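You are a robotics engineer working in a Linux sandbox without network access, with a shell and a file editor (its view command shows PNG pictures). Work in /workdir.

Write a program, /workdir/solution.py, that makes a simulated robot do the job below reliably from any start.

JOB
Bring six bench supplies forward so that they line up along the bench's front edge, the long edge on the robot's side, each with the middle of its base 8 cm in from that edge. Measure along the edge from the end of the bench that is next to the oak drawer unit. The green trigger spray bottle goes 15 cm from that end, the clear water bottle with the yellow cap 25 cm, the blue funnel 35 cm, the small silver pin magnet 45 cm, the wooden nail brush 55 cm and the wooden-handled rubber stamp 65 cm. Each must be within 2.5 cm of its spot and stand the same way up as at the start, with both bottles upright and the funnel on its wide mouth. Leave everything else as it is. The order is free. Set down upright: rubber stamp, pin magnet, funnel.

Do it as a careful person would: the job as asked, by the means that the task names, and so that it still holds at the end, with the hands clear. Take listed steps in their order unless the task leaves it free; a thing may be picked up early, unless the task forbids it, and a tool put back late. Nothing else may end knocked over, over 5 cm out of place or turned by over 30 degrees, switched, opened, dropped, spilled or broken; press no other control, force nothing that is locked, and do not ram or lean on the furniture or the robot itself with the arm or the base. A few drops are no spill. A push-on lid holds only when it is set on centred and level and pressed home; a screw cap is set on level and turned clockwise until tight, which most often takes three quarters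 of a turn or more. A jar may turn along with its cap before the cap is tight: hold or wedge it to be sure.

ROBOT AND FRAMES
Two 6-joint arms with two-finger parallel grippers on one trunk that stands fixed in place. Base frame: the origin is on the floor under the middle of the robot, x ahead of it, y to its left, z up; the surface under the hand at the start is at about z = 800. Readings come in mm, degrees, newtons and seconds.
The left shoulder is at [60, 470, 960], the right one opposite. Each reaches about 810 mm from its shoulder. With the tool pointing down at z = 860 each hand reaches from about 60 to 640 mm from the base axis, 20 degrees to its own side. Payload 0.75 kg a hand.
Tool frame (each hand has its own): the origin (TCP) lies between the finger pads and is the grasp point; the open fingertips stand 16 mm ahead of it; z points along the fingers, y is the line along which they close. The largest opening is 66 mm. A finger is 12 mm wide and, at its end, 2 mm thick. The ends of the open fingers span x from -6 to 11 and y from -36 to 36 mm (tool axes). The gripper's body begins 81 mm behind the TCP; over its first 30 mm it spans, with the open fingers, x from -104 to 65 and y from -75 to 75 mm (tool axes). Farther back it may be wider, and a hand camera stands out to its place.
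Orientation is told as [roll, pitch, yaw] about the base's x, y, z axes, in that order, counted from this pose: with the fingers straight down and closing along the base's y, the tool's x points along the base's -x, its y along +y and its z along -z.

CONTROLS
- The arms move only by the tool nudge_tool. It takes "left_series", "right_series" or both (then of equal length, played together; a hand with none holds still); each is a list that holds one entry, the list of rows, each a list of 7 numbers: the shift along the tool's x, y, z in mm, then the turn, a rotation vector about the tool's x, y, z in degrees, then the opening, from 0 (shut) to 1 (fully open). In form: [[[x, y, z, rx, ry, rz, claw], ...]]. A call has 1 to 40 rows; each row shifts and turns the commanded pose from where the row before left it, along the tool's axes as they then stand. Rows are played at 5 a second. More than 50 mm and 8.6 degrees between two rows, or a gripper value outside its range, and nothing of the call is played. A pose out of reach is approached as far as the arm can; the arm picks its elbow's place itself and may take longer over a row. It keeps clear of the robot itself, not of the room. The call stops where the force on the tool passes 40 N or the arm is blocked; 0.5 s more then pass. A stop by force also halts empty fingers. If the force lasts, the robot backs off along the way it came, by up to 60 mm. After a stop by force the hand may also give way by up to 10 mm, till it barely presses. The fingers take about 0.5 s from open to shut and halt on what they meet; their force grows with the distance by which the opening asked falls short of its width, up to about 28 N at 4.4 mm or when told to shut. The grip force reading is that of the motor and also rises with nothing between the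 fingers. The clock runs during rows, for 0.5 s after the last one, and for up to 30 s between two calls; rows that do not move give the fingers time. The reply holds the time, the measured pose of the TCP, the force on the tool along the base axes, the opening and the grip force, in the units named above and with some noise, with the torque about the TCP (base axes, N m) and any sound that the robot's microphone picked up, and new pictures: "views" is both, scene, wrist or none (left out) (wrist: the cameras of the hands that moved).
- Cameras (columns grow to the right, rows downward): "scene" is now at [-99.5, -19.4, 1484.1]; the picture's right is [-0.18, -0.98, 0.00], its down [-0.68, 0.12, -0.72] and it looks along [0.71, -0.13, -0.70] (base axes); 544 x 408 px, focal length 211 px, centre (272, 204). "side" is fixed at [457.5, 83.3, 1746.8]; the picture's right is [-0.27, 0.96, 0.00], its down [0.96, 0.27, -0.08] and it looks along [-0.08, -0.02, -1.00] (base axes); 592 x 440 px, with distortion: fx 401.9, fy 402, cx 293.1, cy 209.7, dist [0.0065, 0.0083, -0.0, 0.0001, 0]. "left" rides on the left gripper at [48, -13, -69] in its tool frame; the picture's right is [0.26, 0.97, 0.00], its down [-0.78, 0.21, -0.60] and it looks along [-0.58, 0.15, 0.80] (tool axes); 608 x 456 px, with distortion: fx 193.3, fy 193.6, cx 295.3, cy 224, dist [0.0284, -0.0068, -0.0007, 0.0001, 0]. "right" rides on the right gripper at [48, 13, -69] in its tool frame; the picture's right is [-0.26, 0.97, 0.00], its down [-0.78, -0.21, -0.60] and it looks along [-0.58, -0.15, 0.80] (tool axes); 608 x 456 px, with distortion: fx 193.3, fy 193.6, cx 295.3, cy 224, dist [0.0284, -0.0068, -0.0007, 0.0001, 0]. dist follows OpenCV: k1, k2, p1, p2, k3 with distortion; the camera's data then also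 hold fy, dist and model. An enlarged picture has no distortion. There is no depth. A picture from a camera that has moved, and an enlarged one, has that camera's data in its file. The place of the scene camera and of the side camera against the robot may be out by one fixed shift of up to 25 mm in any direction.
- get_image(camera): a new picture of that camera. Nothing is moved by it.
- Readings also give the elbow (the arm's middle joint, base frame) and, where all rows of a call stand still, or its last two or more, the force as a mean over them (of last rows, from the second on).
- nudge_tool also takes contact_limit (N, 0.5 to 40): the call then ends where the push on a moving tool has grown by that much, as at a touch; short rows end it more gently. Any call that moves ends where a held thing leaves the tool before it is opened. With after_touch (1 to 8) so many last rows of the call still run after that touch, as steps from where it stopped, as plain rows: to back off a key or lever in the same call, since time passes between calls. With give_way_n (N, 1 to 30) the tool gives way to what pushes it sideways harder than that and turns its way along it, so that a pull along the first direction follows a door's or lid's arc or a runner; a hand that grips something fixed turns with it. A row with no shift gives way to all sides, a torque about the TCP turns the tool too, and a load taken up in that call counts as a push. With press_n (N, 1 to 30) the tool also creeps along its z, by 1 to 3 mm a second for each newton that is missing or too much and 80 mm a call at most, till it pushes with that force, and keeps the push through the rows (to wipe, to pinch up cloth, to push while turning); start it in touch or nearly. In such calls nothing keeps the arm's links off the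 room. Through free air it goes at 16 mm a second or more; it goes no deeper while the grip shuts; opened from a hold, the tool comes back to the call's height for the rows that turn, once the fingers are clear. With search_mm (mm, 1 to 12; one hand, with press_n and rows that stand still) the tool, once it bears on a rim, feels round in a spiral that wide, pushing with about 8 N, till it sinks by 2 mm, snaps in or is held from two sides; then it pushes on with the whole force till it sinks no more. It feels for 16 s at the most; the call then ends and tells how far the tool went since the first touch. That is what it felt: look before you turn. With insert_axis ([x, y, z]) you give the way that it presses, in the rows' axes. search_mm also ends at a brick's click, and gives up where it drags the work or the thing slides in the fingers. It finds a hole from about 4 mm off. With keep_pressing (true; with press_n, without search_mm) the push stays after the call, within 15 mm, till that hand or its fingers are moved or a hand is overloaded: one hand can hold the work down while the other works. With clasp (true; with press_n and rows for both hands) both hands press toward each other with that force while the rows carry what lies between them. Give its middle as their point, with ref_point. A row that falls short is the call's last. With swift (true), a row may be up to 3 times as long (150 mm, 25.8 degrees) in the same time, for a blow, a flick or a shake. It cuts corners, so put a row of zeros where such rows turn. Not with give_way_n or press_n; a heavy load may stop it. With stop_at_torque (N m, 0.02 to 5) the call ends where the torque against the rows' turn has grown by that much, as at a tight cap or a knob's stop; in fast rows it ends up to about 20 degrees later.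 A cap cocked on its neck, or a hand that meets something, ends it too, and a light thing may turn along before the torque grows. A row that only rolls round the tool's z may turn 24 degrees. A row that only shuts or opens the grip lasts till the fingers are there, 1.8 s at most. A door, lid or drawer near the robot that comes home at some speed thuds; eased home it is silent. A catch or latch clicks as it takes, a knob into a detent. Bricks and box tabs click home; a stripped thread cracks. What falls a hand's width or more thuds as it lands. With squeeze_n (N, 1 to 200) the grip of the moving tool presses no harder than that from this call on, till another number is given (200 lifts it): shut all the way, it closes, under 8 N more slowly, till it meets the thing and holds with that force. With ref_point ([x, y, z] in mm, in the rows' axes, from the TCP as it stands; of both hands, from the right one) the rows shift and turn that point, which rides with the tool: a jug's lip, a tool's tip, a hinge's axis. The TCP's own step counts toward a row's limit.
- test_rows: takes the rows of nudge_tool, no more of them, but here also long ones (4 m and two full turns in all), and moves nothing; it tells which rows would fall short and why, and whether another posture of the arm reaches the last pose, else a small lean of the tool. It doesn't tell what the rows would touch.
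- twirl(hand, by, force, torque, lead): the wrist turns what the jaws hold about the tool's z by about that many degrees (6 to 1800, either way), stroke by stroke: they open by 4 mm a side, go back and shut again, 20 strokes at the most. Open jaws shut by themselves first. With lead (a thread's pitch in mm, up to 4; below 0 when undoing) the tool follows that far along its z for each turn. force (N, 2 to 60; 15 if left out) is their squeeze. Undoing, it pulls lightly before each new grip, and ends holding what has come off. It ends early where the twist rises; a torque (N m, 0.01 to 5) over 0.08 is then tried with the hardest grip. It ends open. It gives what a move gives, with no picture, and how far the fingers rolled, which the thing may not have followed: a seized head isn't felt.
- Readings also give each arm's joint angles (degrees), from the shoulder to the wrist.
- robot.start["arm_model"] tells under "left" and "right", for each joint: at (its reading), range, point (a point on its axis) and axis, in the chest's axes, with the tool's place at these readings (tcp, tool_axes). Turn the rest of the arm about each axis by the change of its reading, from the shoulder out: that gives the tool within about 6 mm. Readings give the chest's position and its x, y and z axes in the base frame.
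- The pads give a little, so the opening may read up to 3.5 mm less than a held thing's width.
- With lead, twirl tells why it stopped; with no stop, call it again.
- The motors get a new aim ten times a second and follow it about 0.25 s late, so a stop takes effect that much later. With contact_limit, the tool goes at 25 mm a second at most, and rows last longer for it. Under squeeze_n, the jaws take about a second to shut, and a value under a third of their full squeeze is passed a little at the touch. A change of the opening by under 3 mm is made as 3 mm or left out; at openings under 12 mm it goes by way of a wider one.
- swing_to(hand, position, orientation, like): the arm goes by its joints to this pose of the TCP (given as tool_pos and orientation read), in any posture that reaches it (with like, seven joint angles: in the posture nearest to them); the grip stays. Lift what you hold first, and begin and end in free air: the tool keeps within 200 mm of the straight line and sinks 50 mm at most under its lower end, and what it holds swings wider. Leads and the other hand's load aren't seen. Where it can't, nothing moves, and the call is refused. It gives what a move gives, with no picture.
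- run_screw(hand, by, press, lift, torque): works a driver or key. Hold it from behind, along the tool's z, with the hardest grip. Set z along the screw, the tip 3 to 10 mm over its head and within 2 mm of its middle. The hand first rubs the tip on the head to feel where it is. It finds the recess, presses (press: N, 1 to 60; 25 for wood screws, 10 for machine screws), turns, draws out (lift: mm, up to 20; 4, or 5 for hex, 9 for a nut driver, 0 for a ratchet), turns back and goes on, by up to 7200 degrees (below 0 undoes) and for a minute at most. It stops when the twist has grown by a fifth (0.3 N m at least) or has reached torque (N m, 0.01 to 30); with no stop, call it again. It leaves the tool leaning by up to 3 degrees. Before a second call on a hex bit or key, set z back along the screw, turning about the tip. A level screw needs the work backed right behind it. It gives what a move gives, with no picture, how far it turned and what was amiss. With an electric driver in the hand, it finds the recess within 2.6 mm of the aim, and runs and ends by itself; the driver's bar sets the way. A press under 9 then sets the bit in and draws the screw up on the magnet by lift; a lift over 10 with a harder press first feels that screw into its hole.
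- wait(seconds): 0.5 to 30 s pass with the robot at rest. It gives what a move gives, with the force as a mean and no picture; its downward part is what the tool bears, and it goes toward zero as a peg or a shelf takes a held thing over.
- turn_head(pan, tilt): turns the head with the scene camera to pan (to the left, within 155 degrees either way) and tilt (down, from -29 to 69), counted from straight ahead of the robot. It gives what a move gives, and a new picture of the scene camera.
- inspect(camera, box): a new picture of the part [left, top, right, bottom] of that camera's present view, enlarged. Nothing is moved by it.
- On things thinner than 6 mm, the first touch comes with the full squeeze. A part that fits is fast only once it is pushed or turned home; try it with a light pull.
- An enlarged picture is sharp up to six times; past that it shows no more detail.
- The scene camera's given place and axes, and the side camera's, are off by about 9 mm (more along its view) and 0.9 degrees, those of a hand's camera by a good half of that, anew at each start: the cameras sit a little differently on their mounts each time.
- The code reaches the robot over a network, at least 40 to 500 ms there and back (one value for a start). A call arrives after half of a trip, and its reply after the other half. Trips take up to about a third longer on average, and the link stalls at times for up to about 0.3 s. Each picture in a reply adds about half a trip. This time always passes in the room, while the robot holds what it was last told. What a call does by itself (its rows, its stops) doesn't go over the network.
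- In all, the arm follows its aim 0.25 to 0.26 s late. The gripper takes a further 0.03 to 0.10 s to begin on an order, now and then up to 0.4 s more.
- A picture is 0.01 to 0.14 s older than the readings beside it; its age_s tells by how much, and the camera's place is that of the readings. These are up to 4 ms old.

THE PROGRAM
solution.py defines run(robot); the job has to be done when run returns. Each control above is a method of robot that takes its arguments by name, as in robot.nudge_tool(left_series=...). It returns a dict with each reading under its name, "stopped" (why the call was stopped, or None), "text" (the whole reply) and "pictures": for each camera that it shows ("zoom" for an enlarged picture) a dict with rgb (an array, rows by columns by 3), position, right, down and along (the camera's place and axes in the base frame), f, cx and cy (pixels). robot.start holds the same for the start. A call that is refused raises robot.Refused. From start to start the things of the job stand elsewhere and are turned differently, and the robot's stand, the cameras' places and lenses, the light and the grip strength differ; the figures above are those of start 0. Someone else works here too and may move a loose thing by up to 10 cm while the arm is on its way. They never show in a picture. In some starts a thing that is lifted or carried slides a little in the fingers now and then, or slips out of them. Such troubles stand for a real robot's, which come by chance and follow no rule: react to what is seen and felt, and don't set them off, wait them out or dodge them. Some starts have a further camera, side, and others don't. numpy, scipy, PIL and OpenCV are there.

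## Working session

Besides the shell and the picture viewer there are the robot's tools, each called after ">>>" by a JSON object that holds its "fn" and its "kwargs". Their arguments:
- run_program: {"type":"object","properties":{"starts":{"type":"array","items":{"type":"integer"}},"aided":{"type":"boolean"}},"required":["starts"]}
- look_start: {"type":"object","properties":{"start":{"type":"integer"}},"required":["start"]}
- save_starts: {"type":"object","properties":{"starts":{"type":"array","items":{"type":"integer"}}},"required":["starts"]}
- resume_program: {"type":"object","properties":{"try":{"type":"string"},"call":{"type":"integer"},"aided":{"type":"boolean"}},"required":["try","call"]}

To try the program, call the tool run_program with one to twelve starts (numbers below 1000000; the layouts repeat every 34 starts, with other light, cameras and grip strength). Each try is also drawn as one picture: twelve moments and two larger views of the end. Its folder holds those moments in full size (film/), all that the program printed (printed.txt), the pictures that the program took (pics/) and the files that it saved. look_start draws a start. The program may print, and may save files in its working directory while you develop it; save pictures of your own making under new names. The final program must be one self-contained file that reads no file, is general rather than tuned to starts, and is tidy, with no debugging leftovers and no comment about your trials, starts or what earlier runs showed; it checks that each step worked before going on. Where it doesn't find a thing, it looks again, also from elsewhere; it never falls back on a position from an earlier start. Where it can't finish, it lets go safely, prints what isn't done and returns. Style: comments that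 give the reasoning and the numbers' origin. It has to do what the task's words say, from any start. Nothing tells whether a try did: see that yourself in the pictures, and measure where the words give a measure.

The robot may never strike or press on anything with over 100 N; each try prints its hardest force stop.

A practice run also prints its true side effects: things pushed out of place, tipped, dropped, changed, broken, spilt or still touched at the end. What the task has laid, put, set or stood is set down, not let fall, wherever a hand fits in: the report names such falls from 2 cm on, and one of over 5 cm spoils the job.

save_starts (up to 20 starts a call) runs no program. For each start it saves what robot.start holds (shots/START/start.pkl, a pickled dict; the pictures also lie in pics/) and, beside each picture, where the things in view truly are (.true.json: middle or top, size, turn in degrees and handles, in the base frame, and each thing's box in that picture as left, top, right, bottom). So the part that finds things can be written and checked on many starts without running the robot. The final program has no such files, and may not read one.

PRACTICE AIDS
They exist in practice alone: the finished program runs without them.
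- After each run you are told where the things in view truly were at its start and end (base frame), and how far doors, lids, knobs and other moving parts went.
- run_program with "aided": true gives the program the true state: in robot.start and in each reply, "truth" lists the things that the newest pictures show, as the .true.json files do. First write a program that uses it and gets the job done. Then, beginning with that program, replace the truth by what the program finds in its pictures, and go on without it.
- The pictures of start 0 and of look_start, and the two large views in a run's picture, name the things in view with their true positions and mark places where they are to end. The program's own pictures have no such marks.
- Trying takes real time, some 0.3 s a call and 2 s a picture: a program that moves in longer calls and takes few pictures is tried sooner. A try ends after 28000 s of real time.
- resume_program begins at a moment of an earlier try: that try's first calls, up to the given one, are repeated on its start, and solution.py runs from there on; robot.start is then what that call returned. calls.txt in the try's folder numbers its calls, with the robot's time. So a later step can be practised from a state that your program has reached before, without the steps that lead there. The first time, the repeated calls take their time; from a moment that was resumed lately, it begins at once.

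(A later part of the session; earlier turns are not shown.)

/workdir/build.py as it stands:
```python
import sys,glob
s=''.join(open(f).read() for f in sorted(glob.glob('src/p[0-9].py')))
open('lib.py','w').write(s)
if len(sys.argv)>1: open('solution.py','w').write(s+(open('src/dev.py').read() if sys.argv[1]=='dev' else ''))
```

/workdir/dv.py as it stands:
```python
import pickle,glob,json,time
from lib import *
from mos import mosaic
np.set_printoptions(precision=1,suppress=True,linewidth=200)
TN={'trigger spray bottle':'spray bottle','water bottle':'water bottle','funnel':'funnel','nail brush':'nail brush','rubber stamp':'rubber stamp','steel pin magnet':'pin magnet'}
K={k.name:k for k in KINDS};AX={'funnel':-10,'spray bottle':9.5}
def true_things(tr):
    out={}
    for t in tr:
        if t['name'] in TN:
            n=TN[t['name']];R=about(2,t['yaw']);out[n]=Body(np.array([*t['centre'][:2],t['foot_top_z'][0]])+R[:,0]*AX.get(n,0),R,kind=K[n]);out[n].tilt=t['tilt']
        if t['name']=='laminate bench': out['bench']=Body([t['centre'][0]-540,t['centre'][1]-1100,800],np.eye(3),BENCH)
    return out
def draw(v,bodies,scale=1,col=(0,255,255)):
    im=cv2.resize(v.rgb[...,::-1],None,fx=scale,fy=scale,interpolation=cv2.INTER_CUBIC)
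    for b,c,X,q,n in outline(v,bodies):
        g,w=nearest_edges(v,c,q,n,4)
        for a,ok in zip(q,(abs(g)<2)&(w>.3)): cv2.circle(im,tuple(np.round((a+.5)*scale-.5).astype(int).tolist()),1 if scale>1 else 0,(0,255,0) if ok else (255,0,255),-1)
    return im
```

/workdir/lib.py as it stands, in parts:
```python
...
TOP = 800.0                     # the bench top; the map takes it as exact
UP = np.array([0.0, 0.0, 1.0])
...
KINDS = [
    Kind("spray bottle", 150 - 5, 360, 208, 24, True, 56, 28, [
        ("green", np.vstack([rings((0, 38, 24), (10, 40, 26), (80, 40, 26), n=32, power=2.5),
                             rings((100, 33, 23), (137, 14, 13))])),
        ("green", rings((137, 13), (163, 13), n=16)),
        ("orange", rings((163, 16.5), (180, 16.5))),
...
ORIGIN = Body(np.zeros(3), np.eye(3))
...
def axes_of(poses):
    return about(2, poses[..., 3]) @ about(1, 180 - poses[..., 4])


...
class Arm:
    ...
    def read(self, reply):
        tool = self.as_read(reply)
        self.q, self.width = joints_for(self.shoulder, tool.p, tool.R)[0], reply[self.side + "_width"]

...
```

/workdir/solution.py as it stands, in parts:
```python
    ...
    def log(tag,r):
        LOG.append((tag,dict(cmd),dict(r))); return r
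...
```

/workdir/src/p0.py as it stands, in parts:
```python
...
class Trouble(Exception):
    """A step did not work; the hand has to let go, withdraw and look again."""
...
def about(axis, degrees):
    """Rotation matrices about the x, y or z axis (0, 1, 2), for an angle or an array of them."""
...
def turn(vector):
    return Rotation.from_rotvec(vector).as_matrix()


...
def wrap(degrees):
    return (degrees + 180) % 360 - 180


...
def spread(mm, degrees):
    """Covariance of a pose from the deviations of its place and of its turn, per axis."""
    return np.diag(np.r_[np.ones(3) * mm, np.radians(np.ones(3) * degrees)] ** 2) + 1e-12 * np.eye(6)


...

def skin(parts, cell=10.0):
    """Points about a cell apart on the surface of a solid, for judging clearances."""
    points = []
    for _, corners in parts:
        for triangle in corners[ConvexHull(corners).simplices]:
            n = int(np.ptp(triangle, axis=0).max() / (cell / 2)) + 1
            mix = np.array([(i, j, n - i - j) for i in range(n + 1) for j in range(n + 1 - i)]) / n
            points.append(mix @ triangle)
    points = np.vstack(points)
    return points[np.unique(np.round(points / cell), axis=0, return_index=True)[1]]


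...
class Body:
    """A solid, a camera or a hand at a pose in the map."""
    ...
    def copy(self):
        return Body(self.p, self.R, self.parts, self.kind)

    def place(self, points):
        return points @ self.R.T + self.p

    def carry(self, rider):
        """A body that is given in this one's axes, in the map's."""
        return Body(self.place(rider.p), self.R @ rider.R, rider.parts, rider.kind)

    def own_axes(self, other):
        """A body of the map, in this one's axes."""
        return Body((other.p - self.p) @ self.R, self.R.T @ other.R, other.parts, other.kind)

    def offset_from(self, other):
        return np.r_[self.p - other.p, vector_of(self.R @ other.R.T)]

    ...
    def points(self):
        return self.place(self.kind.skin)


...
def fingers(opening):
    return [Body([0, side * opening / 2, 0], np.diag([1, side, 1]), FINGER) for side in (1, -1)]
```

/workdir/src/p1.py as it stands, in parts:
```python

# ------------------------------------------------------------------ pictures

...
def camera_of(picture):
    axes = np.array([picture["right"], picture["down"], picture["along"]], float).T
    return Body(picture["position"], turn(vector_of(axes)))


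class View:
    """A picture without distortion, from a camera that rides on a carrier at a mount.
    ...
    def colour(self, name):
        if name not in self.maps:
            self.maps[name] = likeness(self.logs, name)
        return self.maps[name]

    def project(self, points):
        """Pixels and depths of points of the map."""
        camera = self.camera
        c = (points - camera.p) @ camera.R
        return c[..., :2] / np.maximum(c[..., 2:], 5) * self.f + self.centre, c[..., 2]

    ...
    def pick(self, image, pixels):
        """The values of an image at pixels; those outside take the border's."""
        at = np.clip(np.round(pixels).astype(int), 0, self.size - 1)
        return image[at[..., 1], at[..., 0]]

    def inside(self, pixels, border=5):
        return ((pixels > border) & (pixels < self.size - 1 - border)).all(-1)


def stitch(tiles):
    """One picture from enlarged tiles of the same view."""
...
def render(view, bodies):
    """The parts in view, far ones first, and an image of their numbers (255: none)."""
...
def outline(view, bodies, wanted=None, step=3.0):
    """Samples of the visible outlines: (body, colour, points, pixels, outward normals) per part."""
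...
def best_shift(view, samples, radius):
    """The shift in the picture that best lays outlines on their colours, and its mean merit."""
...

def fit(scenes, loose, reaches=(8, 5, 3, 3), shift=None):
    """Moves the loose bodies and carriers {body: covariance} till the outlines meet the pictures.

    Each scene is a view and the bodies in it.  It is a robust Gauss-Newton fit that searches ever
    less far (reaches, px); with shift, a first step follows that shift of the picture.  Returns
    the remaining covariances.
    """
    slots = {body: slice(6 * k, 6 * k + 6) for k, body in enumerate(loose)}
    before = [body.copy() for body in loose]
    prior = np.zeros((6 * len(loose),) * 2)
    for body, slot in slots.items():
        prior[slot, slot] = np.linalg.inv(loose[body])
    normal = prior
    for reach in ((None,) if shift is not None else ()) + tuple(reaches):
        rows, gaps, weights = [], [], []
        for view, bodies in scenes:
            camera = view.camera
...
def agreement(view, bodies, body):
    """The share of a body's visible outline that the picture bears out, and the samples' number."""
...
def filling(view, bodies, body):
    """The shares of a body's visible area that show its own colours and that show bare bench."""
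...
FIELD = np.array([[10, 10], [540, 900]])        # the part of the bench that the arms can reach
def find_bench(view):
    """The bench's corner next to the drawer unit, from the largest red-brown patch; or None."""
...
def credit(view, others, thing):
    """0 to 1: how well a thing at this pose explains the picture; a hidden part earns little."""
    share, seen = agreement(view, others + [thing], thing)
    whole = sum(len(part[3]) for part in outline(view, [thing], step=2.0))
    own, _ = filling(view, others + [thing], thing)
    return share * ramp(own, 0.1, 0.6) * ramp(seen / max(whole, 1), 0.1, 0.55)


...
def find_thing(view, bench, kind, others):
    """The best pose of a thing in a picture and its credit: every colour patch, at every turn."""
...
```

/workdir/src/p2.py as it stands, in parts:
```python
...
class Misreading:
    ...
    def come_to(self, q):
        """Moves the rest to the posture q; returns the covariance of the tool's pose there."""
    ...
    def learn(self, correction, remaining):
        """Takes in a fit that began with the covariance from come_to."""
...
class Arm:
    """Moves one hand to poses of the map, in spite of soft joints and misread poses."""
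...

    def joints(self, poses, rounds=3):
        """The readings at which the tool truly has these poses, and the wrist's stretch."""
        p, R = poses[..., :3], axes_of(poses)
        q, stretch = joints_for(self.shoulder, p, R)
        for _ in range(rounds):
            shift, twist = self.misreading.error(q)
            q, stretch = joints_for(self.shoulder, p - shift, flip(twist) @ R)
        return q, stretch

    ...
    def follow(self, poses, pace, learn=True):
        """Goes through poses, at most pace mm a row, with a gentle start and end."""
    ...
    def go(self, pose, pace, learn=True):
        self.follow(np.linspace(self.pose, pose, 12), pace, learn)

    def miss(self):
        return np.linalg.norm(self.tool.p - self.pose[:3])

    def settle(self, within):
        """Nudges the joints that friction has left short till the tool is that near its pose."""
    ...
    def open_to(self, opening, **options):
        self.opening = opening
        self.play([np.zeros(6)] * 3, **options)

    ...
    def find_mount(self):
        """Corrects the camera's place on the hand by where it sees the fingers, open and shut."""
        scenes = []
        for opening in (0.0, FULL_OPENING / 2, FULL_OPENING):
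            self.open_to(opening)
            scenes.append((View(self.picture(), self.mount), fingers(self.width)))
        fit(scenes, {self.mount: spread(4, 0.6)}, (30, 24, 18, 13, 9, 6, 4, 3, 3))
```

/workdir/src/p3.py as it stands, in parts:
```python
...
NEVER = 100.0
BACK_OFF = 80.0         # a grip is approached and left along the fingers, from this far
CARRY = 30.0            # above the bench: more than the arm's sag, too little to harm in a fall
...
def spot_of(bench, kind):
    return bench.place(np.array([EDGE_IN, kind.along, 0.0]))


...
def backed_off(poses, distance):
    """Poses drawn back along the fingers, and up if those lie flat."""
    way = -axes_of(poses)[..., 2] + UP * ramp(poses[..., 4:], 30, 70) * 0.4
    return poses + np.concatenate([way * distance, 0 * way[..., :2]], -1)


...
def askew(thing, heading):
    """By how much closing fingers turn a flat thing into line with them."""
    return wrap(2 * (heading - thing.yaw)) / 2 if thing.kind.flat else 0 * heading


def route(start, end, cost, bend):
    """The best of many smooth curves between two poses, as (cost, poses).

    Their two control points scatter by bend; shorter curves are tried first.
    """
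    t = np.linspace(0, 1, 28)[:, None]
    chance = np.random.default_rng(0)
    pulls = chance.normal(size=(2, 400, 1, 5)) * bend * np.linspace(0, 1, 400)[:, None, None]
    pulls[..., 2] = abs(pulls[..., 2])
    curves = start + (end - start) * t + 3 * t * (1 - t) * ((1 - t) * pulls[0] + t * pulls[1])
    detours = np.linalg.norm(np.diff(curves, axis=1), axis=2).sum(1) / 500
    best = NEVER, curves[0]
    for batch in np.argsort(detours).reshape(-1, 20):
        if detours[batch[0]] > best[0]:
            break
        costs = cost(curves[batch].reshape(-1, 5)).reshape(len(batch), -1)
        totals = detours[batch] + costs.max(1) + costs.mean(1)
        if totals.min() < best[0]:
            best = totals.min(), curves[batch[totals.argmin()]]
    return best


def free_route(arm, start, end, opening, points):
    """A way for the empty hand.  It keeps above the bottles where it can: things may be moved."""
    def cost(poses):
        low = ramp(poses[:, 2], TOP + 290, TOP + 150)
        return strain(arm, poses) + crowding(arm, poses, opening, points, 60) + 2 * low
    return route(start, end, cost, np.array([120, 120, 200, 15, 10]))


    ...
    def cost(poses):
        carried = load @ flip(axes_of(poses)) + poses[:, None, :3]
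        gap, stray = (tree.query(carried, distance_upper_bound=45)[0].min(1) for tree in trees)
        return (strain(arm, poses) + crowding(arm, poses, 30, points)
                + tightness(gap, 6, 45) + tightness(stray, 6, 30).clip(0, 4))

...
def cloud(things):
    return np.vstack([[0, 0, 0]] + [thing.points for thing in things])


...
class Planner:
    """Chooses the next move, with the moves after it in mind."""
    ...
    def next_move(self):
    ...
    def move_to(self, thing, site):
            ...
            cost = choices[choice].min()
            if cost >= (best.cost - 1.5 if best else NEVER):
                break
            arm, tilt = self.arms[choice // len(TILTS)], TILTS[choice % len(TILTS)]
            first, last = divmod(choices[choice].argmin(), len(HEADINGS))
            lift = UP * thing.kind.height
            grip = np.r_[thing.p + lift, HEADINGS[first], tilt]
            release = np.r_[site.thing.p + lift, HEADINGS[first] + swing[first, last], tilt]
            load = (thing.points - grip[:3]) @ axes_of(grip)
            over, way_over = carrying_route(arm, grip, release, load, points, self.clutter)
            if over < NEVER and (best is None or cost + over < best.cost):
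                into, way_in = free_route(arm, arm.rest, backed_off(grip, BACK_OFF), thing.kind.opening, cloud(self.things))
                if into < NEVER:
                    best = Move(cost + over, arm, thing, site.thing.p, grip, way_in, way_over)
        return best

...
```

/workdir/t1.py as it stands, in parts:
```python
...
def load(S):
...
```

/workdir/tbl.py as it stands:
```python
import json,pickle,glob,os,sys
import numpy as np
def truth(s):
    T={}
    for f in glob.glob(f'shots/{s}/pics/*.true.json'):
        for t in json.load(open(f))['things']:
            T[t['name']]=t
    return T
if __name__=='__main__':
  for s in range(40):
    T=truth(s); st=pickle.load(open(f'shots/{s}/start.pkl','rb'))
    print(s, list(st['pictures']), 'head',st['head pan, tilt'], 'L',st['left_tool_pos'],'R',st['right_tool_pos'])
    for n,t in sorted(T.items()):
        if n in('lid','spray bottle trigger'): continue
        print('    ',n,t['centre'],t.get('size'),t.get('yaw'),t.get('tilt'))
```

```bash
cd /workdir && python3 - <<'EOF'
s=open('src/p3.py').read()
s=s.replace('''    detours = np.linalg.norm(np.diff(curves, axis=1), axis=2).sum(1) / 500
    best = NEVER, curves[0]
    for batch in np.argsort(detours).reshape(-1, 20):
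        if detours[batch[0]] > best[0]:
            break
        costs = cost(curves[batch].reshape(-1, 5)).reshape(len(batch), -1)
        totals = detours[batch] + costs.max(1) + costs.mean(1)
''','''    detours = np.linalg.norm(np.diff(curves, axis=1), axis=2).sum(1) / 500
    ends = cost(np.array([start, end])).max()
    best = NEVER, curves[0]
    for batch in np.argsort(detours).reshape(-1, 10):
        # A look at a few poses of each curve rules out most of them.
        costs = cost(curves[batch, 4::6].reshape(-1, 5)).reshape(len(batch), -1)
        batch = batch[detours[batch] + costs.max(1).clip(ends) + costs.mean(1) < best[0] - 0.1]
        if not len(batch):
            continue
        costs = cost(curves[batch].reshape(-1, 5)).reshape(len(batch), -1)
        totals = detours[batch] + costs.max(1) + costs.mean(1)
''')
s=s.replace("size=(2, 400, 1, 5)) * bend * np.linspace(0, 1, 400)","size=(2, 300, 1, 5)) * bend * np.linspace(0, 1, 300)")
s=s.replace("load = (thing.points - grip[:3]) @ axes_of(grip)","load = (thin(thing.points, 20) - grip[:3]) @ axes_of(grip)")
open('src/p3.py','w').write(s)
s=open('src/p0.py').read()
s=s.replace('''def skin(parts, cell=10.0):''','''def thin(points, cell):
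    return points[np.unique(np.round(points / cell), axis=0, return_index=True)[1]]


def skin(parts, cell=10.0):''')
s=s.replace('''    points = np.vstack(points)
    return points[np.unique(np.round(points / cell), axis=0, return_index=True)[1]]
''','''    return thin(np.vstack(points), cell)
''')
open('src/p0.py','w').write(s)
EOF
python3 build.py; export OMP_NUM_THREADS=1 OPENBLAS_NUM_THREADS=1; (timeout 560 python3 t6.py 0 17 > o1.txt &  timeout 560 python3 t6.py 17 34 > o2.txt; wait); cat o1.txt o2.txt
```

```text
0 6s sprR t20 90>130 c0.6|magL t20 -20>-20 c1.1|watL t50 -60>-90 c1.6|funL t40 -20>-30 c2.5|staL t20 0>0 c3.1|bruL t10 80>50 c2.0
1 5s bruL t20 -90>-90 c0.2|sprR t30 90>120 c0.7|magL t20 40>60 c1.9|staL t20 -80>-90 c1.6|funL t50 -20>10 c2.9|watL t60 -60>-90 c3.1
2 5s bruR t30 90>80 c0.2|magL t0 -100>-90 c1.2|watR t40 40>30 c1.0|sprR t20 90>40 c1.0|staL t20 -30>-100 c1.7|funL t40 -60>-90 c2.5
3 4s bruL t10 -90>-90 c0.9|sprR t20 90>130 c0.6|magL t0 -90>-90 c1.3|watL t50 -60>-90 c1.6|staL t20 -70>-80 c1.4|funL t40 -50>-80 c2.1
4 4s bruL t20 -90>-100 c0.3|magL t0 -130>-90 c1.4|watR t40 40>30 c0.9|sprR t40 80>30 c1.4|staL t20 -20>-90 c1.3|funL t50 -50>-20 c3.4
5 6s watL t50 -40>-50 c1.2|bruL t30 -80>-90 c1.4|magL t0 -80>-90 c1.1|staL t20 -70>-80 c1.6|funL t40 -50>-80 c2.2|sprR t60 80>120 c3.8
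6 11s magL t20 10>10 c0.7|sprR t30 90>130 c0.7|staL t20 -70>-70 c0.5|funL t40 -20>10 c3.2|wat*L t50 -40>-50 c5.9|watL t50 -60>-90 c2.3|bruL t40 -80>20 c5.0
7 4s bruR t30 90>80 c0.3|magL t0 -30>-80 c1.3|watR t30 20>10 c0.8|sprR t20 90>40 c0.9|staL t20 -30>-100 c1.5|funL t40 -60>-90 c2.5
8 5s sprR t30 90>130 c0.6|bruL t20 -90>-90 c0.2|magL t0 -80>-90 c1.4|watL t30 -70>-90 c1.4|staL t20 -10>-80 c1.8|funL t30 -40>-40 c2.0
9 4s bruL t20 -90>-90 c0.3|sprR t40 80>30 c1.1|watL t50 -30>-40 c1.3|staL t20 -70>-80 c1.7|magL t20 30>70 c2.0|funL t40 -30>-70 c2.9
10 7s watR t20 -20>-20 c0.5|magL t20 -60>-80 c1.3|bruL t20 -90>-90 c0.4|staL t20 -80>-90 c1.4|sprR t30 90>50 c1.4|funL t40 -60>-90 c2.5
11 4s bruL t20 -90>-90 c0.4|sprR t40 90>120 c0.9|watL t50 -60>-100 c2.1|staL t20 -70>-80 c1.7|magL t20 -70>-90 c2.4|funL t40 -50>-80 c2.6
12 6s sprR t40 90>130 c0.9|staL t20 20>20 c0.6|watL t30 -70>-90 c1.4|magL t10 -10>-10 c3.4|bruL t10 90>50 c1.8|funL t30 -30>-60 c2.0
13 3s bruL t20 -90>-90 c0.3|watR t30 20>10 c0.7|sprR t50 70>20 c2.8|staL t20 -70>-80 c1.7|magL t20 40>60 c1.8|funL t40 -50>-80 c2.2
14 4s bruL t20 -90>-90 c0.4|watR t20 10>10 c0.6|sprR t30 90>50 c1.3|magL t20 10>60 c2.3|staL t30 -20>-90 c1.8|funL t50 -50>-20 c3.5
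15 4s bruL t10 -100>-90 c1.0|sprR t30 90>120 c0.5|magL t20 50>70 c1.6|staL t20 -70>-80 c1.7|watL t60 -50>-100 c3.2|funL t50 -30>-110 c3.3
16 7s sprR t30 80>30 c0.9|magL t20 -40>-30 c1.1|staL t20 -80>-80 c0.4|watL t50 -40>-50 c4.2|bruL t30 -90>0 c2.9|funL t40 -50>-80 c2.2
17 6s bruL t20 -90>-90 c0.4|sprR t20 90>130 c0.5|magL t10 40>70 c1.6|funL t30 -30>0 c1.7|staL t10 -10>60 c1.7|watL t60 -50>-110 c3.5
18 5s sprR t30 90>130 c0.5|bruL t20 -90>-90 c0.4|magL t20 60>70 c1.6|watL t50 -50>-90 c1.8|staL t10 -10>60 c1.6|funL t40 -30>-70 c2.9
19 4s bruL t20 -90>-90 c0.3|sprR t30 90>130 c0.7|watL t50 -60>-90 c1.6|staL t20 -70>-80 c1.4|magL t40 0>50 c4.0|funL t30 -50>-60 c2.4
20 7s staL t20 -70>-70 c0.3|magL t20 -20>-10 c1.0|sprR t30 90>130 c0.7|watL t40 -60>-90 c1.5|funL t30 -60>-70 c2.7|bruL t10 90>50 c1.6
21 5s bruL t10 -90>-90 c0.4|sprR t40 80>30 c1.1|magL t0 -90>-90 c1.1|staL t20 -70>-80 c1.8|funL t50 0>30 c2.6|watL t60 -20>-10 c2.8
22 7s magL t20 -60>-50 c0.5|sprR t20 90>130 c0.7|staL t20 -80>-80 c0.4|watL t60 -60>-90 c2.4|bruL t30 -80>0 c4.9|funL t50 -50>-20 c3.4
23 6s watL t40 -60>-70 c1.0|magL t10 40>30 c0.6|sprR t50 80>30 c2.5|funL t30 -60>-90 c2.5|staL t20 0>0 c3.8|bruL t10 80>40 c1.9
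24 6s sprR t20 90>130 c0.5|staL t20 -80>-80 c0.3|magL t20 -30>-30 c0.9|watL t60 -70>-90 c3.1|bruL t20 -80>40 c2.3|funL t40 -50>-80 c2.2
25 6s bruL t20 -90>-90 c0.3|magL t0 -80>-90 c1.4|sprR t40 80>30 c1.1|watR t40 10>-20 c1.3|staL t20 -80>-90 c2.6|funL t50 -50>-20 c3.4
26 5s sprR t20 90>130 c0.5|magL t20 -90>-100 c0.8|bruL t20 -90>-90 c0.4|watL t50 -70>-90 c1.9|funL t40 -60>-90 c2.7|staL t20 -80>-90 c2.7
27 5s bruL t30 -80>-90 c0.6|sprR t20 90>130 c0.5|magL t20 30>60 c1.8|funL t50 -20>10 c2.2|watR t40 10>-50 c4.7|staL t20 -80>-90 c2.3
28 10s magL t20 -90>-90 c0.5|staL t20 -90>-90 c0.5|watR t40 40>30 c1.3|sprR t50 70>20 c3.0|bruL t20 -90>40 c2.3|funL t50 -50>-20 c3.4
29 6s magL t10 10>0 c1.1|watR t30 20>10 c0.8|bruL t20 -90>-90 c0.3|sprR t40 80>30 c1.6|staL t20 -90>-100 c2.6|funL t40 -60>-90 c2.7
30 6s bruL t20 -90>-90 c0.5|magL t0 -100>-90 c1.3|sprR t20 90>130 c0.5|watL t50 -60>-90 c1.8|staL t10 -10>60 c1.6|funL t30 -30>-60 c2.0
31 7s watL t40 -50>-60 c1.0|bruL t20 -90>-80 c0.5|staL t20 -70>-70 c1.5|magL t20 20>60 c2.0|funL t30 -30>-60 c2.0|sprR t50 70>30 c5.4
32 7s magL t20 -80>-80 c0.6|bruL t20 -90>-90 c0.4|watR t30 20>10 c1.0|sprR t50 80>30 c2.0|staL t20 -80>-90 c1.7|funL t40 -60>-90 c2.5
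33 4s staL t20 -100>-100 c0.6|sprR t30 80>30 c1.0|watR t30 10>-20 c1.1|bruL t10 80>40 c2.4|magL t10 -70>-80 c0.8|funL t40 -60>-90 c2.5
```

```bash
cd /workdir
cat > src/p4.py <<'EOF'


# ------------------------------------------------------------------ the job

# Corners of the room in which the arms can work, with the height of a bottle at its far side.
WORKROOM = np.array([(190, -440, TOP), (190, 520, TOP), (780, 560, TOP), (780, -420, TOP),
                     (720, -330, TOP + 230), (720, 150, TOP + 230)])
# Poses of the left hand, above the bottles, from which its camera overlooks the bench.
OUTLOOKS = np.array([(400, 210, 1105, -30, 25), (540, 380, 1105, -35, 35), (430, 40, 1105, -20, 35)], float)
FOUND = 0.35            # the least credit for a thing; look-alikes earn less
GOOD_ENOUGH = 15.0      # from the aimed spot: 25 allowed, less 6 given way, less the map's error
MOST_MOVES = 20


class Job:
    def __init__(self, robot):
        self.robot = robot
        self.arms = [Arm(robot, "left"), Arm(robot, "right")]
        self.bench, self.things, self.bare, self.clutter = None, {}, {}, np.zeros((1, 3))
        self.plain = None       # the head camera's whole view, at the place that the robot tells
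        self.head = None        # that camera in the map

    # -------------------------------------------------------------- the head's map

    def bodies(self, *without):
        return [self.bench] + [thing for thing in self.things.values() if thing not in without]

    def enlarged(self, camera, plain, points, zoom):
        """One picture of points that a plain view shows, from tiles that overlap a little."""
        pixels = plain.project(points)[0].clip(0, plain.size)
        tile, low = plain.size // zoom, pixels.min(0)
        counts = np.ceil((pixels.max(0) - low - 4) / (tile - 4)).clip(1).astype(int)
        low = np.minimum(low, plain.size - 4 - counts * (tile - 4)).clip(0).astype(int)
        corners = [low + (tile - 4) * step for step in np.ndindex(*counts)]
        return stitch([self.robot.inspect(camera=camera, box=[*corner.tolist(), *(corner + tile).tolist()])["pictures"]["zoom"]
                       for corner in corners])

    def head_view(self, zoom):
        return View(self.enlarged("scene", self.plain, WORKROOM, zoom), self.head)

    def first_survey(self):
        """Finds the bench; the known sizes of the things then correct the head camera's place."""
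        for pan in (5, -15, 25):
            picture = self.robot.turn_head(pan=pan, tilt=48)["pictures"]["scene"]
            self.plain, self.head = View(picture, camera_of(picture)), camera_of(picture)
            view = self.head_view(4)
            self.bench = find_bench(view)
            if self.bench and agreement(view, [self.bench], self.bench)[0] > 0.4:
                break
        else:
            raise Trouble("the bench's corner by the drawer unit was not found")
        self.search(view, KINDS)
        loose = {body: spread([30, 30, 0], [0, 0, 20]) for body in self.bodies()}
        fit([(view, self.bodies())], {self.head: spread(15, 0.7), **loose}, (8, 6, 4, 3, 3))
        self.survey(view)

    def search(self, view, kinds):
        for kind in kinds:
            thing, earned = find_thing(view, self.bench, kind, self.bodies(self.things.get(kind))[1:])
            if earned > FOUND:
                self.things[kind] = thing

    def survey(self, view=None):
        """Brings the map up to date, with both arms at rest."""
        view = view or self.head_view(4)
        doubtful = [kind for kind in KINDS if kind not in self.things]
        for kind, thing in list(self.things.items()):
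            seen, others = thing.copy(), self.bodies(thing)
            shift = best_shift(view, outline(view, others + [seen], [seen]), 14)[0]
            fit([(view, others + [seen])], {seen: spread([6, 6, 0], [0, 0, 10])}, (6, 4, 3), shift)
            if credit(view, others, seen) > FOUND:
                self.things[kind] = seen
                continue
            doubtful.append(kind)
            if filling(view, self.bodies(), thing)[1] > 0.5:       # gone, not merely hidden
                del self.things[kind]
        self.search(view, [kind for kind in KINDS if kind in doubtful])
        self.bare = {kind: filling(view, self.bodies(), thing)[1] for kind, thing in self.things.items()}
        self.clutter = find_clutter(view, self.bench, self.bodies()[1:])

    def check_still(self):
        """Raises Trouble if bare bench shows where a thing stood.  An arm can only hide it."""
        view = self.head_view(2)
        for kind, thing in self.things.items():
            if filling(view, self.bodies(), thing)[1] > self.bare.get(kind, 1) + 0.4:
                raise Trouble(f"the {kind.name} has been moved")

    # -------------------------------------------------------------- the hands' cameras

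    def look(self, arm, target=None, first=False):
        """Finds the hand in the map, and with it the target or the thing held.  Returns the view."""
        picture = arm.picture()
        riders = fingers(arm.width)
        if arm.held:
            self.check_grip(arm)
            fit([(View(picture, arm.mount, riders=[arm.mount.own_axes(rider) for rider in riders]), [arm.held])],
                {arm.held: spread([3, 1, 3], [1.5, 4, 3])}, (12, 8, 5, 3))
            riders.append(arm.held)
        doubt = arm.misreading.come_to(arm.q)
        believed, bodies = arm.tool, [body.copy() for body in self.bodies(target)] + ([target] if target else [])
        view = View(picture, arm.tool, arm.mount, riders)
        tool, camera = view.carrier, view.camera
        # At the first look the picture may be shifted and rolled by up to three deviations.
        trials = []
        for roll in np.arange(-9, 10, 3) if first else (0,):
            twist = turn(camera.R[:, 2] * np.radians(roll))
            tool.p, tool.R = camera.p + twist @ (believed.p - camera.p), twist @ believed.R
            trials.append((*best_shift(view, outline(view, bodies), 45 if first else 18), tool.p, tool.R))
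        shift, _, tool.p, tool.R = max(trials, key=lambda trial: trial[1])
        loose = {body: spread([3, 3, 0], [0, 0, 4]) for body in bodies[1:]}
        remaining = fit([(view, bodies)], {tool: doubt, **loose}, (14, 10, 7, 5, 3, 3), shift, {tool: believed})
        if target and credit(view, bodies[:-1], target) < 0.25:
            raise Trouble(f"the {target.kind.name} is not where it was")
        arm.misreading.learn(tool.offset_from(believed), remaining[tool])
        return view

    def overlook(self, arm, outlook, first=False):
        """Looks over the bench from above, also for things that the head has not found."""
        arm.go(outlook * [1, arm.outward, 1, arm.outward, 1], 30)
        view = self.look(arm, first=first)
        self.search(view, [kind for kind in KINDS if kind not in self.things])
        arm.go(arm.rest, 30)

    # -------------------------------------------------------------- one move

    def check_grip(self, arm):
        """The pads give by up to 3.5 mm; a grip a little off the planned height adds some more."""
        kind = arm.held.kind
        if not 0.5 * kind.width < arm.width < kind.width + 8:
            raise Trouble(f"the fingers do not hold the {kind.name} as planned ({arm.width:.0f} mm)")

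    def take(self, move):
        arm, thing, kind = move.arm, move.thing, move.thing.kind
        arm.open_to(kind.opening)
        descent = max(np.flatnonzero(move.way_in[:, 2] > TOP + 270).max(), 1)
        arm.follow(move.way_in[:descent + 1], 30)
        self.check_still()
        if descent + 1 < len(move.way_in):
            arm.follow(move.way_in[descent:], 20)
        for distance, within in ((BACK_OFF, 5), (35, 3), (0, 1.5)):
            for _ in range(3):
                arm.go(backed_off(np.r_[thing.p + UP * kind.height, move.grip[3:]], distance), 8)
                arm.settle(within)
                self.look(arm, thing)
                arm.pose = backed_off(np.r_[thing.p + UP * kind.height, move.grip[3:]], distance)
                if arm.miss() < 2 * within + 2:
                    break
            arm.settle(within)
        arm.open_to(0, squeeze_n=kind.squeeze)
        # Closing has centred the thing between the fingers, and turned a flat one into line.
        thing.R = about(2, askew(thing, arm.pose[3])) @ thing.R
        arm.held = arm.tool.own_axes(self.things.pop(kind))
        arm.held.p[1] -= arm.held.place(UP * kind.height)[1]
        self.check_grip(arm)

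    def bring(self, move):
        arm = move.arm
        arm.go(np.r_[arm.pose[:2], move.way_over[0, 2:]], 8)
        arm.settle(4)
        self.look(arm)
        self.check_still()
        arm.follow(move.way_over, 18)
        for _ in range(3):
            arm.settle(3)
            self.look(arm)
            base = arm.tool.carry(arm.held).p
            arm.pose = np.r_[arm.tool.p + move.place + UP * CARRY - base, arm.pose[3:]]
            if arm.miss() < 6:
                break
            arm.go(arm.pose, 8)
        arm.settle(2)
        self.check_grip(arm)

    def set_down(self, arm):
        """Lowers the thing held till the bench takes it over, so that the soft arm stays behind."""
        height = arm.tool.carry(arm.held).points[:, 2].min() - TOP
        pose = np.r_[arm.pose[:2], arm.tool.p[2] - height, arm.pose[3:]]
        down = -np.eye(5)[2]
        arm.go(pose - 8 * down, 6)
        arm.settle(2)
        for depth in (2, 5, 8, 11):
            arm.go(pose + depth * down, 3, learn=False)
            if arm.tool.p[2] - arm.pose[2] > 3:
                break
        arm.pose[2] = arm.tool.p[2]

    def let_go(self, arm):
        thing = arm.tool.carry(arm.held)
        self.things[thing.kind] = Body([*thing.p[:2], TOP], about(2, thing.yaw), kind=thing.kind)
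        arm.held = None
        arm.open_to(thing.kind.opening, squeeze_n=200)

    def withdraw(self, arm):
        if arm.pose[2] < TOP + 270:
            arm.go(backed_off(arm.pose, BACK_OFF), 10)
        arm.follow(free_route(arm, arm.pose, arm.rest, arm.opening, cloud(self.things.values()))[1], 28)

    def carry_out(self, move):
        arm = move.arm
        try:
            self.take(move)
            self.bring(move)
        except Trouble as trouble:
            print(f"Looking again: {trouble}.")
            arm.pose = arm.true_pose()
        if arm.held:
            if arm.width > 3:
                self.set_down(arm)
            self.let_go(arm)
        self.withdraw(arm)

    # -------------------------------------------------------------- the whole

    def off_spot(self, thing):
        return np.linalg.norm(thing.p - spot_of(self.bench, thing.kind))

    def unfinished(self):
        return [thing for thing in self.things.values() if self.off_spot(thing) > GOOD_ENOUGH]

    def work(self):
        for arm in self.arms:
            # Up first, above the bottles, and a little toward the shoulder to stay in reach.
            inward = (arm.shoulder - arm.pose[:3])[:2] * 0.04
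            arm.go(np.r_[arm.pose[:2] + inward, max(arm.pose[2], TOP + 285), 0, 0], 15)
            arm.go(arm.rest, 30)
            arm.find_mount()
        self.first_survey()
        for arm in self.arms:
            self.overlook(arm, OUTLOOKS[0], first=True)
        outlooks = [(arm, outlook) for outlook in OUTLOOKS[::-1] for arm in self.arms]
        for _ in range(MOST_MOVES):
            unfinished = self.unfinished()
            move = Planner(self.arms, self.bench, list(self.things.values()), unfinished, self.clutter).next_move()
            if move:
                self.carry_out(move)
                self.survey()
            elif len(self.things) < len(KINDS) and outlooks:
                self.overlook(*outlooks.pop(0))
            else:
                break

    def report(self):
        for kind in KINDS:
            if kind not in self.things:
                print(f"Not done: the {kind.name} was not found standing on the bench.")
            elif self.things[kind] in self.unfinished():
                print(f"Not done: the {kind.name} is {self.off_spot(self.things[kind]):.0f} mm from its spot.")


def run(robot):
    job = Job(robot)
    try:
        job.work()
    except (Trouble, robot.Refused) as trouble:
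        print(f"Stopped: {trouble}.")
    job.report()
EOF
python3 - <<'EOF'
s=open('src/p1.py').read()
s=s.replace("def fit(scenes, loose, reaches=(8, 5, 3, 3), shift=None):","def fit(scenes, loose, reaches=(8, 5, 3, 3), shift=None, expected=None):")
s=s.replace("before = [body.copy() for body in loose]","before = [(expected or {}).get(body, body).copy() for body in loose]")
s+='''

def find_clutter(view, bench, things):
    """Points above the parts of the bench that show neither bare wood nor one of the six things."""
    known = cv2.dilate((render(view, things)[1] < 255).astype(np.uint8), np.ones((21, 21)))
    foreign = ((cv2.GaussianBlur(view.colour("bench"), (0, 0), 2) < 0.3) & (known == 0)).astype(np.uint8)
    foreign = cv2.morphologyEx(foreign, cv2.MORPH_OPEN, np.ones((13, 13)))
    grid = bench.place(np.mgrid[20:FIELD[1, 0]:15, 20:FIELD[1, 1]:15, 0:1].reshape(3, -1).T)
    pixels = view.project(grid)[0]
    feet = grid[view.inside(pixels) & (view.pick(foreign, pixels) > 0)]
    return np.vstack([[0, 0, 0], feet + 25 * UP, feet + 55 * UP])       # as high as the trays
'''
open('src/p1.py','w').write(s)
s=open('src/p2.py').read()
s=s.replace('''    def joints(self, poses, rounds=3):''','''    def true_pose(self):
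        tool = self.tool
        heading = np.degrees(np.arctan2(-tool.R[0, 1], tool.R[1, 1]))
        forward = about(2, heading)[:, 0] @ tool.R[:, 2]
        return np.r_[tool.p, self.pose[3] + wrap(heading - self.pose[3]), np.degrees(np.arctan2(forward, -tool.R[2, 2]))]

    def joints(self, poses, rounds=3):''')
open('src/p2.py','w').write(s)
EOF
cat > src/dev.py <<'EOF'


# ================================================================== development hooks
import pickle, time, traceback
_LOG, _TXT, _TRUTH = [], [], {}
_TN = {'trigger spray bottle':'spray bottle','water bottle':'water bottle','funnel':'funnel','nail brush':'nail brush','rubber stamp':'rubber stamp','steel pin magnet':'pin magnet'}
np.set_printoptions(precision=1, suppress=True, linewidth=200)
def _say(*a): _TXT.append(' '.join(str(x) for x in a))
def _slim(r):
    r = dict(r); r.pop('arm_model', None)
    if r.get('pictures'):
        r['pictures'] = {k: dict(p, rgb=cv2.imencode('.png', p['rgb'])[1]) for k, p in r['pictures'].items()}
    return r
class _Spy:
    def __init__(s, robot): s.robot, s.start, s.Refused = robot, robot.start, robot.Refused; _LOG.append(('start', {}, _slim(robot.start))); s.t = 0
    def __getattr__(s, name):
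        def call(**kw):
            r = getattr(s.robot, name)(**kw); _LOG.append((name, kw, _slim(r))); s.t = r.get('time', s.t)
            for t in r.get('truth') or []: _TRUTH[_TN.get(t['name'], t['name'])] = t
            if r.get('stopped') or 'out of reach' in r['text'] or 'sound' in r['text']: _say('!! call', len(_LOG) - 1, r.get('stopped'), [l for l in r['text'].split('\n') if 'reach' in l or 'sound' in l])
            return r
        return call
def _wrap(cls, name, after=None, before=None):
    f = getattr(cls, name)
    def g(self, *a, **k):
        st = before(self, *a, **k) if before else None
        try: out = f(self, *a, **k)
        except Trouble as e: _say('   TROUBLE in', name, e); raise
        if after: after(self, st, out, *a, **k)
        return out
    setattr(cls, name, g)
def _true(name):
    t, b = _TRUTH.get(name), _TRUTH.get('laminate bench')
    if t and b: return np.array(t['centre'][:2]) + about(2, t['yaw'])[:2, 0] * {'funnel': -10, 'spray bottle': 9.5}.get(name, 0) - np.array(b['centre'][:2]) + [540, 1100]
def _surveyed(job, st, out, *a):
    txt = []
    for k in KINDS:
        t = job.things.get(k)
        if t is None: txt.append(k.name[:5] + ' MISSING'); continue
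        l = job.bench.own_axes(t).p[:2]; tr = _true(k.name)
        txt.append('%s %s%s' % (k.name[:5], l.round().astype(int), '' if tr is None else ' e%s' % (l - tr).round().astype(int)))
    _say('survey@%d' % (len(_LOG) - 1), ' '.join(txt), 'clutter', len(job.clutter))
def _looked(job, st, view, arm, target=None, first=False):
    d = arm.tool.offset_from(st[0]); T = target or None
    bs = job.bodies(); sh = [agreement(view, bs, b) for b in bs]
    _say('  look@%d' % (len(_LOG) - 1), arm.side[0], 'd', d[:3], np.degrees(d[3:]), 'agree', ' '.join('%.1f' % s if n > 10 else '-' for s, n in sh),
         ('target d%s cr%.2f' % ((T.p - st[1])[:2], credit(view, job.bodies(T), T))) if T else '',
         ('held d%s lean%.1f z%.1f w%.1f true %s' % (arm.held.p - st[1], arm.tool.carry(arm.held).lean, arm.tool.carry(arm.held).p[2] - TOP, arm.width, _held(job, arm))) if arm.held else '')
    _VIEWS.append((len(_LOG) - 1, view.carrier.p, view.carrier.R, arm.mount.p, arm.mount.R, arm.width, [(b.kind and b.kind.name, b.p, b.R) for b in bs], arm.held and (arm.held.kind.name, arm.held.p, arm.held.R), arm.q))
def _held(job, arm):
    n = arm.held.kind.name; t = _TRUTH.get(n)
    if t and _true(n) is not None: return 'e%s z%.1f lean%s' % (job.bench.own_axes(arm.tool.carry(arm.held)).p[:2] - _true(n), t['foot_top_z'][0] - TOP, t['tilt'])
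_VIEWS = []
_wrap(Job, 'survey', _surveyed)
_wrap(Job, 'look', _looked, lambda job, arm, target=None, first=False: (arm.tool, (target or arm.held or ORIGIN).p.copy()))
_wrap(Job, 'carry_out', None, lambda job, m: _say('MOVE@%d t%.0f' % (len(_LOG) - 1, job.robot.t), m.thing.kind.name, m.arm.side, m.grip, '->', m.way_over[-1], 'cost %.1f' % m.cost))
_wrap(Job, 'take', lambda job, st, out, m: _say('  gripped w', m.arm.width, 'miss', m.arm.tool.p - m.arm.pose[:3]))
_wrap(Job, 'set_down', lambda job, st, out, arm: _say('  down@%d' % (len(_LOG) - 1), 'z %.1f' % (arm.tool.carry(arm.held).points[:, 2].min() - TOP), 'calls', len(_LOG) - st), lambda job, arm: len(_LOG))
_wrap(Arm, 'find_mount', lambda arm, st, out: _say('mount', arm.side, arm.mount.offset_from(st) * [1, 1, 1, 57, 57, 57]), lambda arm: arm.mount.copy())
_wrap(Arm, 'settle', lambda arm, st, out, w: _say('     settle %.1f: %.1f -> %.1f in %d' % (w, st[0], arm.miss(), len(_LOG) - st[1])) if len(_LOG) > st[1] else None, lambda arm, w: (arm.miss(), len(_LOG)))
_run = run
def run(robot):
    spy = _Spy(robot); t0 = time.time()
    try: _run(spy)
    except Exception: _say(traceback.format_exc()); print(traceback.format_exc()[-400:])
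    finally:
        _say('END t', spy.t, 'calls', len(_LOG), 'real %.0f' % (time.time() - t0))
        if not getattr(robot, 'replay', 0):
            pickle.dump((_LOG, _VIEWS), open('log.pkl', 'wb')); open('dev.txt', 'w').write('\n'.join(_TXT) + '\n')
EOF
python3 build.py dev && python3 -c "import solution"
```

```text
(no output)
```

>>> {"fn": "run_program", "kwargs": {"starts": [3], "aided": true}}

```text
start 3: the simulator could not run this start; take another
```

```bash
cd /workdir; ls runs; ls runs/006* 2>/dev/null
```

```text
003_start0
004_start0
005_start10
005_start19
005_start2
005_start23
005_start3
005_start8
006_start3
pics
printed.txt
solution.py
```

>>> {"fn": "run_program", "kwargs": {"starts": [8], "aided": true}}

```text
start 8: the simulator could not run this start; take another
```

```bash
cd /workdir; ls runs; for d in runs/006* runs/007*; do echo $d; ls -la $d; ls $d/pics | wc -l; ls $d/pics | tail -3; cat $d/printed.txt; done
```

```text
003_start0
004_start0
005_start10
005_start19
005_start2
005_start23
005_start3
005_start8
006_start3
007_start8
runs/006_start3
total 84
drwxr-xr-x  4 agent agent  4096 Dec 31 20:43 .
drwxr-xr-x 12 agent agent  4096 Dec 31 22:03 ..
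drwxr-xr-x  2 agent agent  4096 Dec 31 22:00 .link
drwxr-xr-x  2 agent agent  4096 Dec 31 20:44 pics
-rw-r--r--  1 agent agent     0 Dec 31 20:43 printed.txt
-rw-r--r--  1 agent agent 69246 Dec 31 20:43 solution.py
42
040_zoom.png
041_zoom.json
041_zoom.png
runs/007_start8
total 84
drwxr-xr-x  4 agent agent  4096 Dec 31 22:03 .
drwxr-xr-x 12 agent agent  4096 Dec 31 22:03 ..
drwxr-xr-x  2 agent agent  4096 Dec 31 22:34 .link
drwxr-xr-x  2 agent agent  4096 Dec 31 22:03 pics
-rw-r--r--  1 agent agent     0 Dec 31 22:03 printed.txt
-rw-r--r--  1 agent agent 69246 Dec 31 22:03 solution.py
38
030_left.png
034_right.json
034_right.png
```

```bash
cd /workdir && for d in runs/006_start3 runs/007_start8; do echo $d; ls -l --time-style=full-iso $d/pics/*.png | awk '{print substr($7,1,8), $9}' | sed 's#runs/.*/##' | tr '\n' ';'; echo; done; ps aux --sort=-%cpu | head -6 | cut -c1-200; free -m; nproc
```

```text
runs/006_start3
00:00:00 000_left.png;00:00:00 000_right.png;00:00:00 000_scene.png;00:00:00 000_side.png;00:00:00 005_left.png;00:00:00 008_left.png;00:00:00 010_left.png;00:00:00 016_right.png;00:00:00 018_right.png;00:00:00 021_right.png;00:00:00 022_scene.png;00:00:00 023_zoom.png;00:00:00 024_zoom.png;00:00:00 025_zoom.png;00:00:00 026_zoom.png;00:00:00 027_zoom.png;00:00:00 028_zoom.png;00:00:00 031_left.png;00:00:00 035_right.png;00:00:00 040_zoom.png;00:00:00 041_zoom.png;
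runs/007_start8
00:00:00 000_left.png;00:00:00 000_right.png;00:00:00 000_scene.png;00:00:00 000_side.png;00:00:00 005_left.png;00:00:00 007_left.png;00:00:00 010_left.png;00:00:00 015_right.png;00:00:00 017_right.png;00:00:00 020_right.png;00:00:00 021_scene.png;00:00:00 022_zoom.png;00:00:00 023_zoom.png;00:00:00 024_zoom.png;00:00:00 025_zoom.png;00:00:00 026_zoom.png;00:00:00 027_zoom.png;00:00:00 030_left.png;00:00:00 034_right.png;
USER       PID %CPU %MEM    VSZ   RSS TTY      STAT START   TIME COMMAND
root        51 52.9  0.0      0     0 ?        S    19:47  95:03 [kswapd0]
root       356  1.8  0.0      0     0 ?        I<   19:47   3:18 [kworker/1:1H-kblockd]
root         1  0.2  0.3  64904 12920 ?        S<Ll 19:47   0:23 /process_api --firecracker-init --addr 0.0.0.0:2024 --max-ws-buffer-size 32768 --block-local-connections --log-vsock-port 5002 --contro
root      1103  0.1  0.0      0     0 ?        I    20:04   0:10 [kworker/0:2-events]
               total        used        free      shared  buff/cache   available
Mem:            3984         240        3842          13          52        3744
Swap:              0           0           0
2
```

```bash
cd /workdir
cat runs/006_start3/pics/040_zoom.json; echo; cat runs/006_start3/pics/031_left.json; echo
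cat > t7.py <<'EOF'
import resource;resource.setrlimit(resource.RLIMIT_AS,(2500<<20,)*2)
import sys,glob,json,pickle,time,traceback
from lib import *
import lib
d,s=sys.argv[1],int(sys.argv[2])
files=[f for f in sorted(glob.glob(d+'/pics/*.png')) if '/000_' not in f]
class Fake:
    Refused=ValueError
    def __init__(s_):
        s_.start=pickle.load(open(f'shots/{s}/start.pkl','rb'));s_.n=0
        s_.cmd={h:Arm(s_,h).command for h in('left','right')};s_.w={'left':66,'right':66}
    def pic(s_):
        f=files.pop(0);j=json.load(open(f[:-4]+'.json'));j=j.get('camera',j);j={k:np.array(v) if isinstance(v,list) else v for k,v in j.items()}
        j['rgb']=cv2.imread(f)[...,::-1].copy();print(f[-14:],resource.getrusage(0).ru_maxrss>>10,end='; ',flush=True);return j
    def inspect(s_,**k): return {'pictures':{'zoom':s_.pic()}}
    def turn_head(s_,**k): return {'pictures':{'scene':s_.pic()}}
    def nudge_tool(s_,views,squeeze_n=0,**k):
        (key,v),=k.items();h=key[:-7]
        for r in v[0]: s_.cmd[h]=s_.cmd[h].carry(Body(r[:3],turn(np.radians(r[3:6]))));s_.w[h]=66*r[6]
        c=s_.cmd[h];print(h[0],len(v[0]),c.p.round(),end='; ',flush=True)
        return {'stopped':None,'text':'',h+'_tool_pos':c.p,h+'_orientation':Rotation.from_matrix(c.R*[-1,1,-1]).as_euler('xyz',degrees=True),h+'_width':s_.w[h],'pictures':{h:s_.pic()} if views=='wrist' else {}}
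try: run(Fake())
except BaseException: traceback.print_exc()
print(resource.getrusage(0).ru_maxrss>>10)
EOF
export OMP_NUM_THREADS=1 OPENBLAS_NUM_THREADS=1; timeout 200 python3 t7.py runs/006_start3 3 2>&1 | tail -30 | cut -c1-2500
```

```text
{"position": [-103.4, 9.2, 1476.6], "right": [0.0889, -0.996, 0.0], "down": [-0.7413, -0.0662, -0.668], "along": [0.6653, 0.0594, -0.7442], "f": 424.3, "cx": 536.0, "cy": 156.0, "age_s": 0.038}
{"position": [332.4, 237.8, 1151.9], "right": [0.2771, 0.9571, -0.0849], "down": [0.4764, -0.0601, 0.8772], "along": [0.8344, -0.2835, -0.4726], "f": 193.3, "cx": 295.3, "cy": 224.0, "fy": 193.6, "dist": [0.0284, -0.0068, -0.0007, 0.0001, 0], "model": "radial", "age_s": 0.028}
l 5 [ 286.  201. 1113.]; l 16 [ 430.  442. 1180.]; l 3 [ 430.  442. 1180.]; l 1 [ 430.  442. 1180.]; s/005_left.png 86; l 3 [ 430.  442. 1180.]; l 1 [ 430.  442. 1180.]; s/008_left.png 99; l 3 [ 430.  442. 1180.]; l 1 [ 430.  442. 1180.]; s/010_left.png 103; r 6 [ 278.  -55. 1093.]; r 22 [ 431. -442. 1181.]; r 3 [ 431. -442. 1181.]; r 1 [ 431. -442. 1181.]; /016_right.png 109; r 3 [ 431. -442. 1181.]; r 1 [ 431. -442. 1181.]; /018_right.png 109; r 3 [ 431. -442. 1181.]; r 1 [ 431. -442. 1181.]; /021_right.png 109; /022_scene.png 109; s/023_zoom.png 109; s/024_zoom.png 109; s/025_zoom.png 109; s/026_zoom.png 109; s/027_zoom.png 109; s/028_zoom.png 109; l 12 [ 401.  207. 1105.]; l 1 [ 401.  207. 1105.]; s/031_left.png 191; l 12 [ 425.  443. 1174.]; r 12 [ 401. -206. 1106.]; r 1 [ 401. -206. 1106.]; /035_right.png 191; r 12 [ 426. -414. 1179.]; r 3 [ 426. -414. 1179.]; MemoryError

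During handling of the above exception, another exception occurred:

Traceback (most recent call last):
  File "/workdir/t7.py", line 22, in <module>
    try: run(Fake())
         ~~~^^^^^^^^
  File "/workdir/lib.py", line 1298, in run
    job.work()
    ~~~~~~~~^^
  File "/workdir/lib.py", line 1280, in work
    self.carry_out(move)
    ~~~~~~~~~~~~~~^^^^^^
  File "/workdir/lib.py", line 1246, in carry_out
    self.take(move)
    ~~~~~~~~~^^^^^^
  File "/workdir/lib.py", line 1181, in take
    arm.follow(move.way_in[:descent + 1], 30)
    ~~~~~~~~~~^^^^^^^^^^^^^^^^^^^^^^^^^^^^^^^
  File "/workdir/lib.py", line 731, in follow
    self.drive(np.array([np.interp(ticks, clock, joint) for joint in q.T]).T, learn)
    ~~~~~~~~~~^^^^^^^^^^^^^^^^^^^^^^^^^^^^^^^^^^^^^^^^^^^^^^^^^^^^^^^^^^^^^^^^^^^^^^
MemoryError
2128
```

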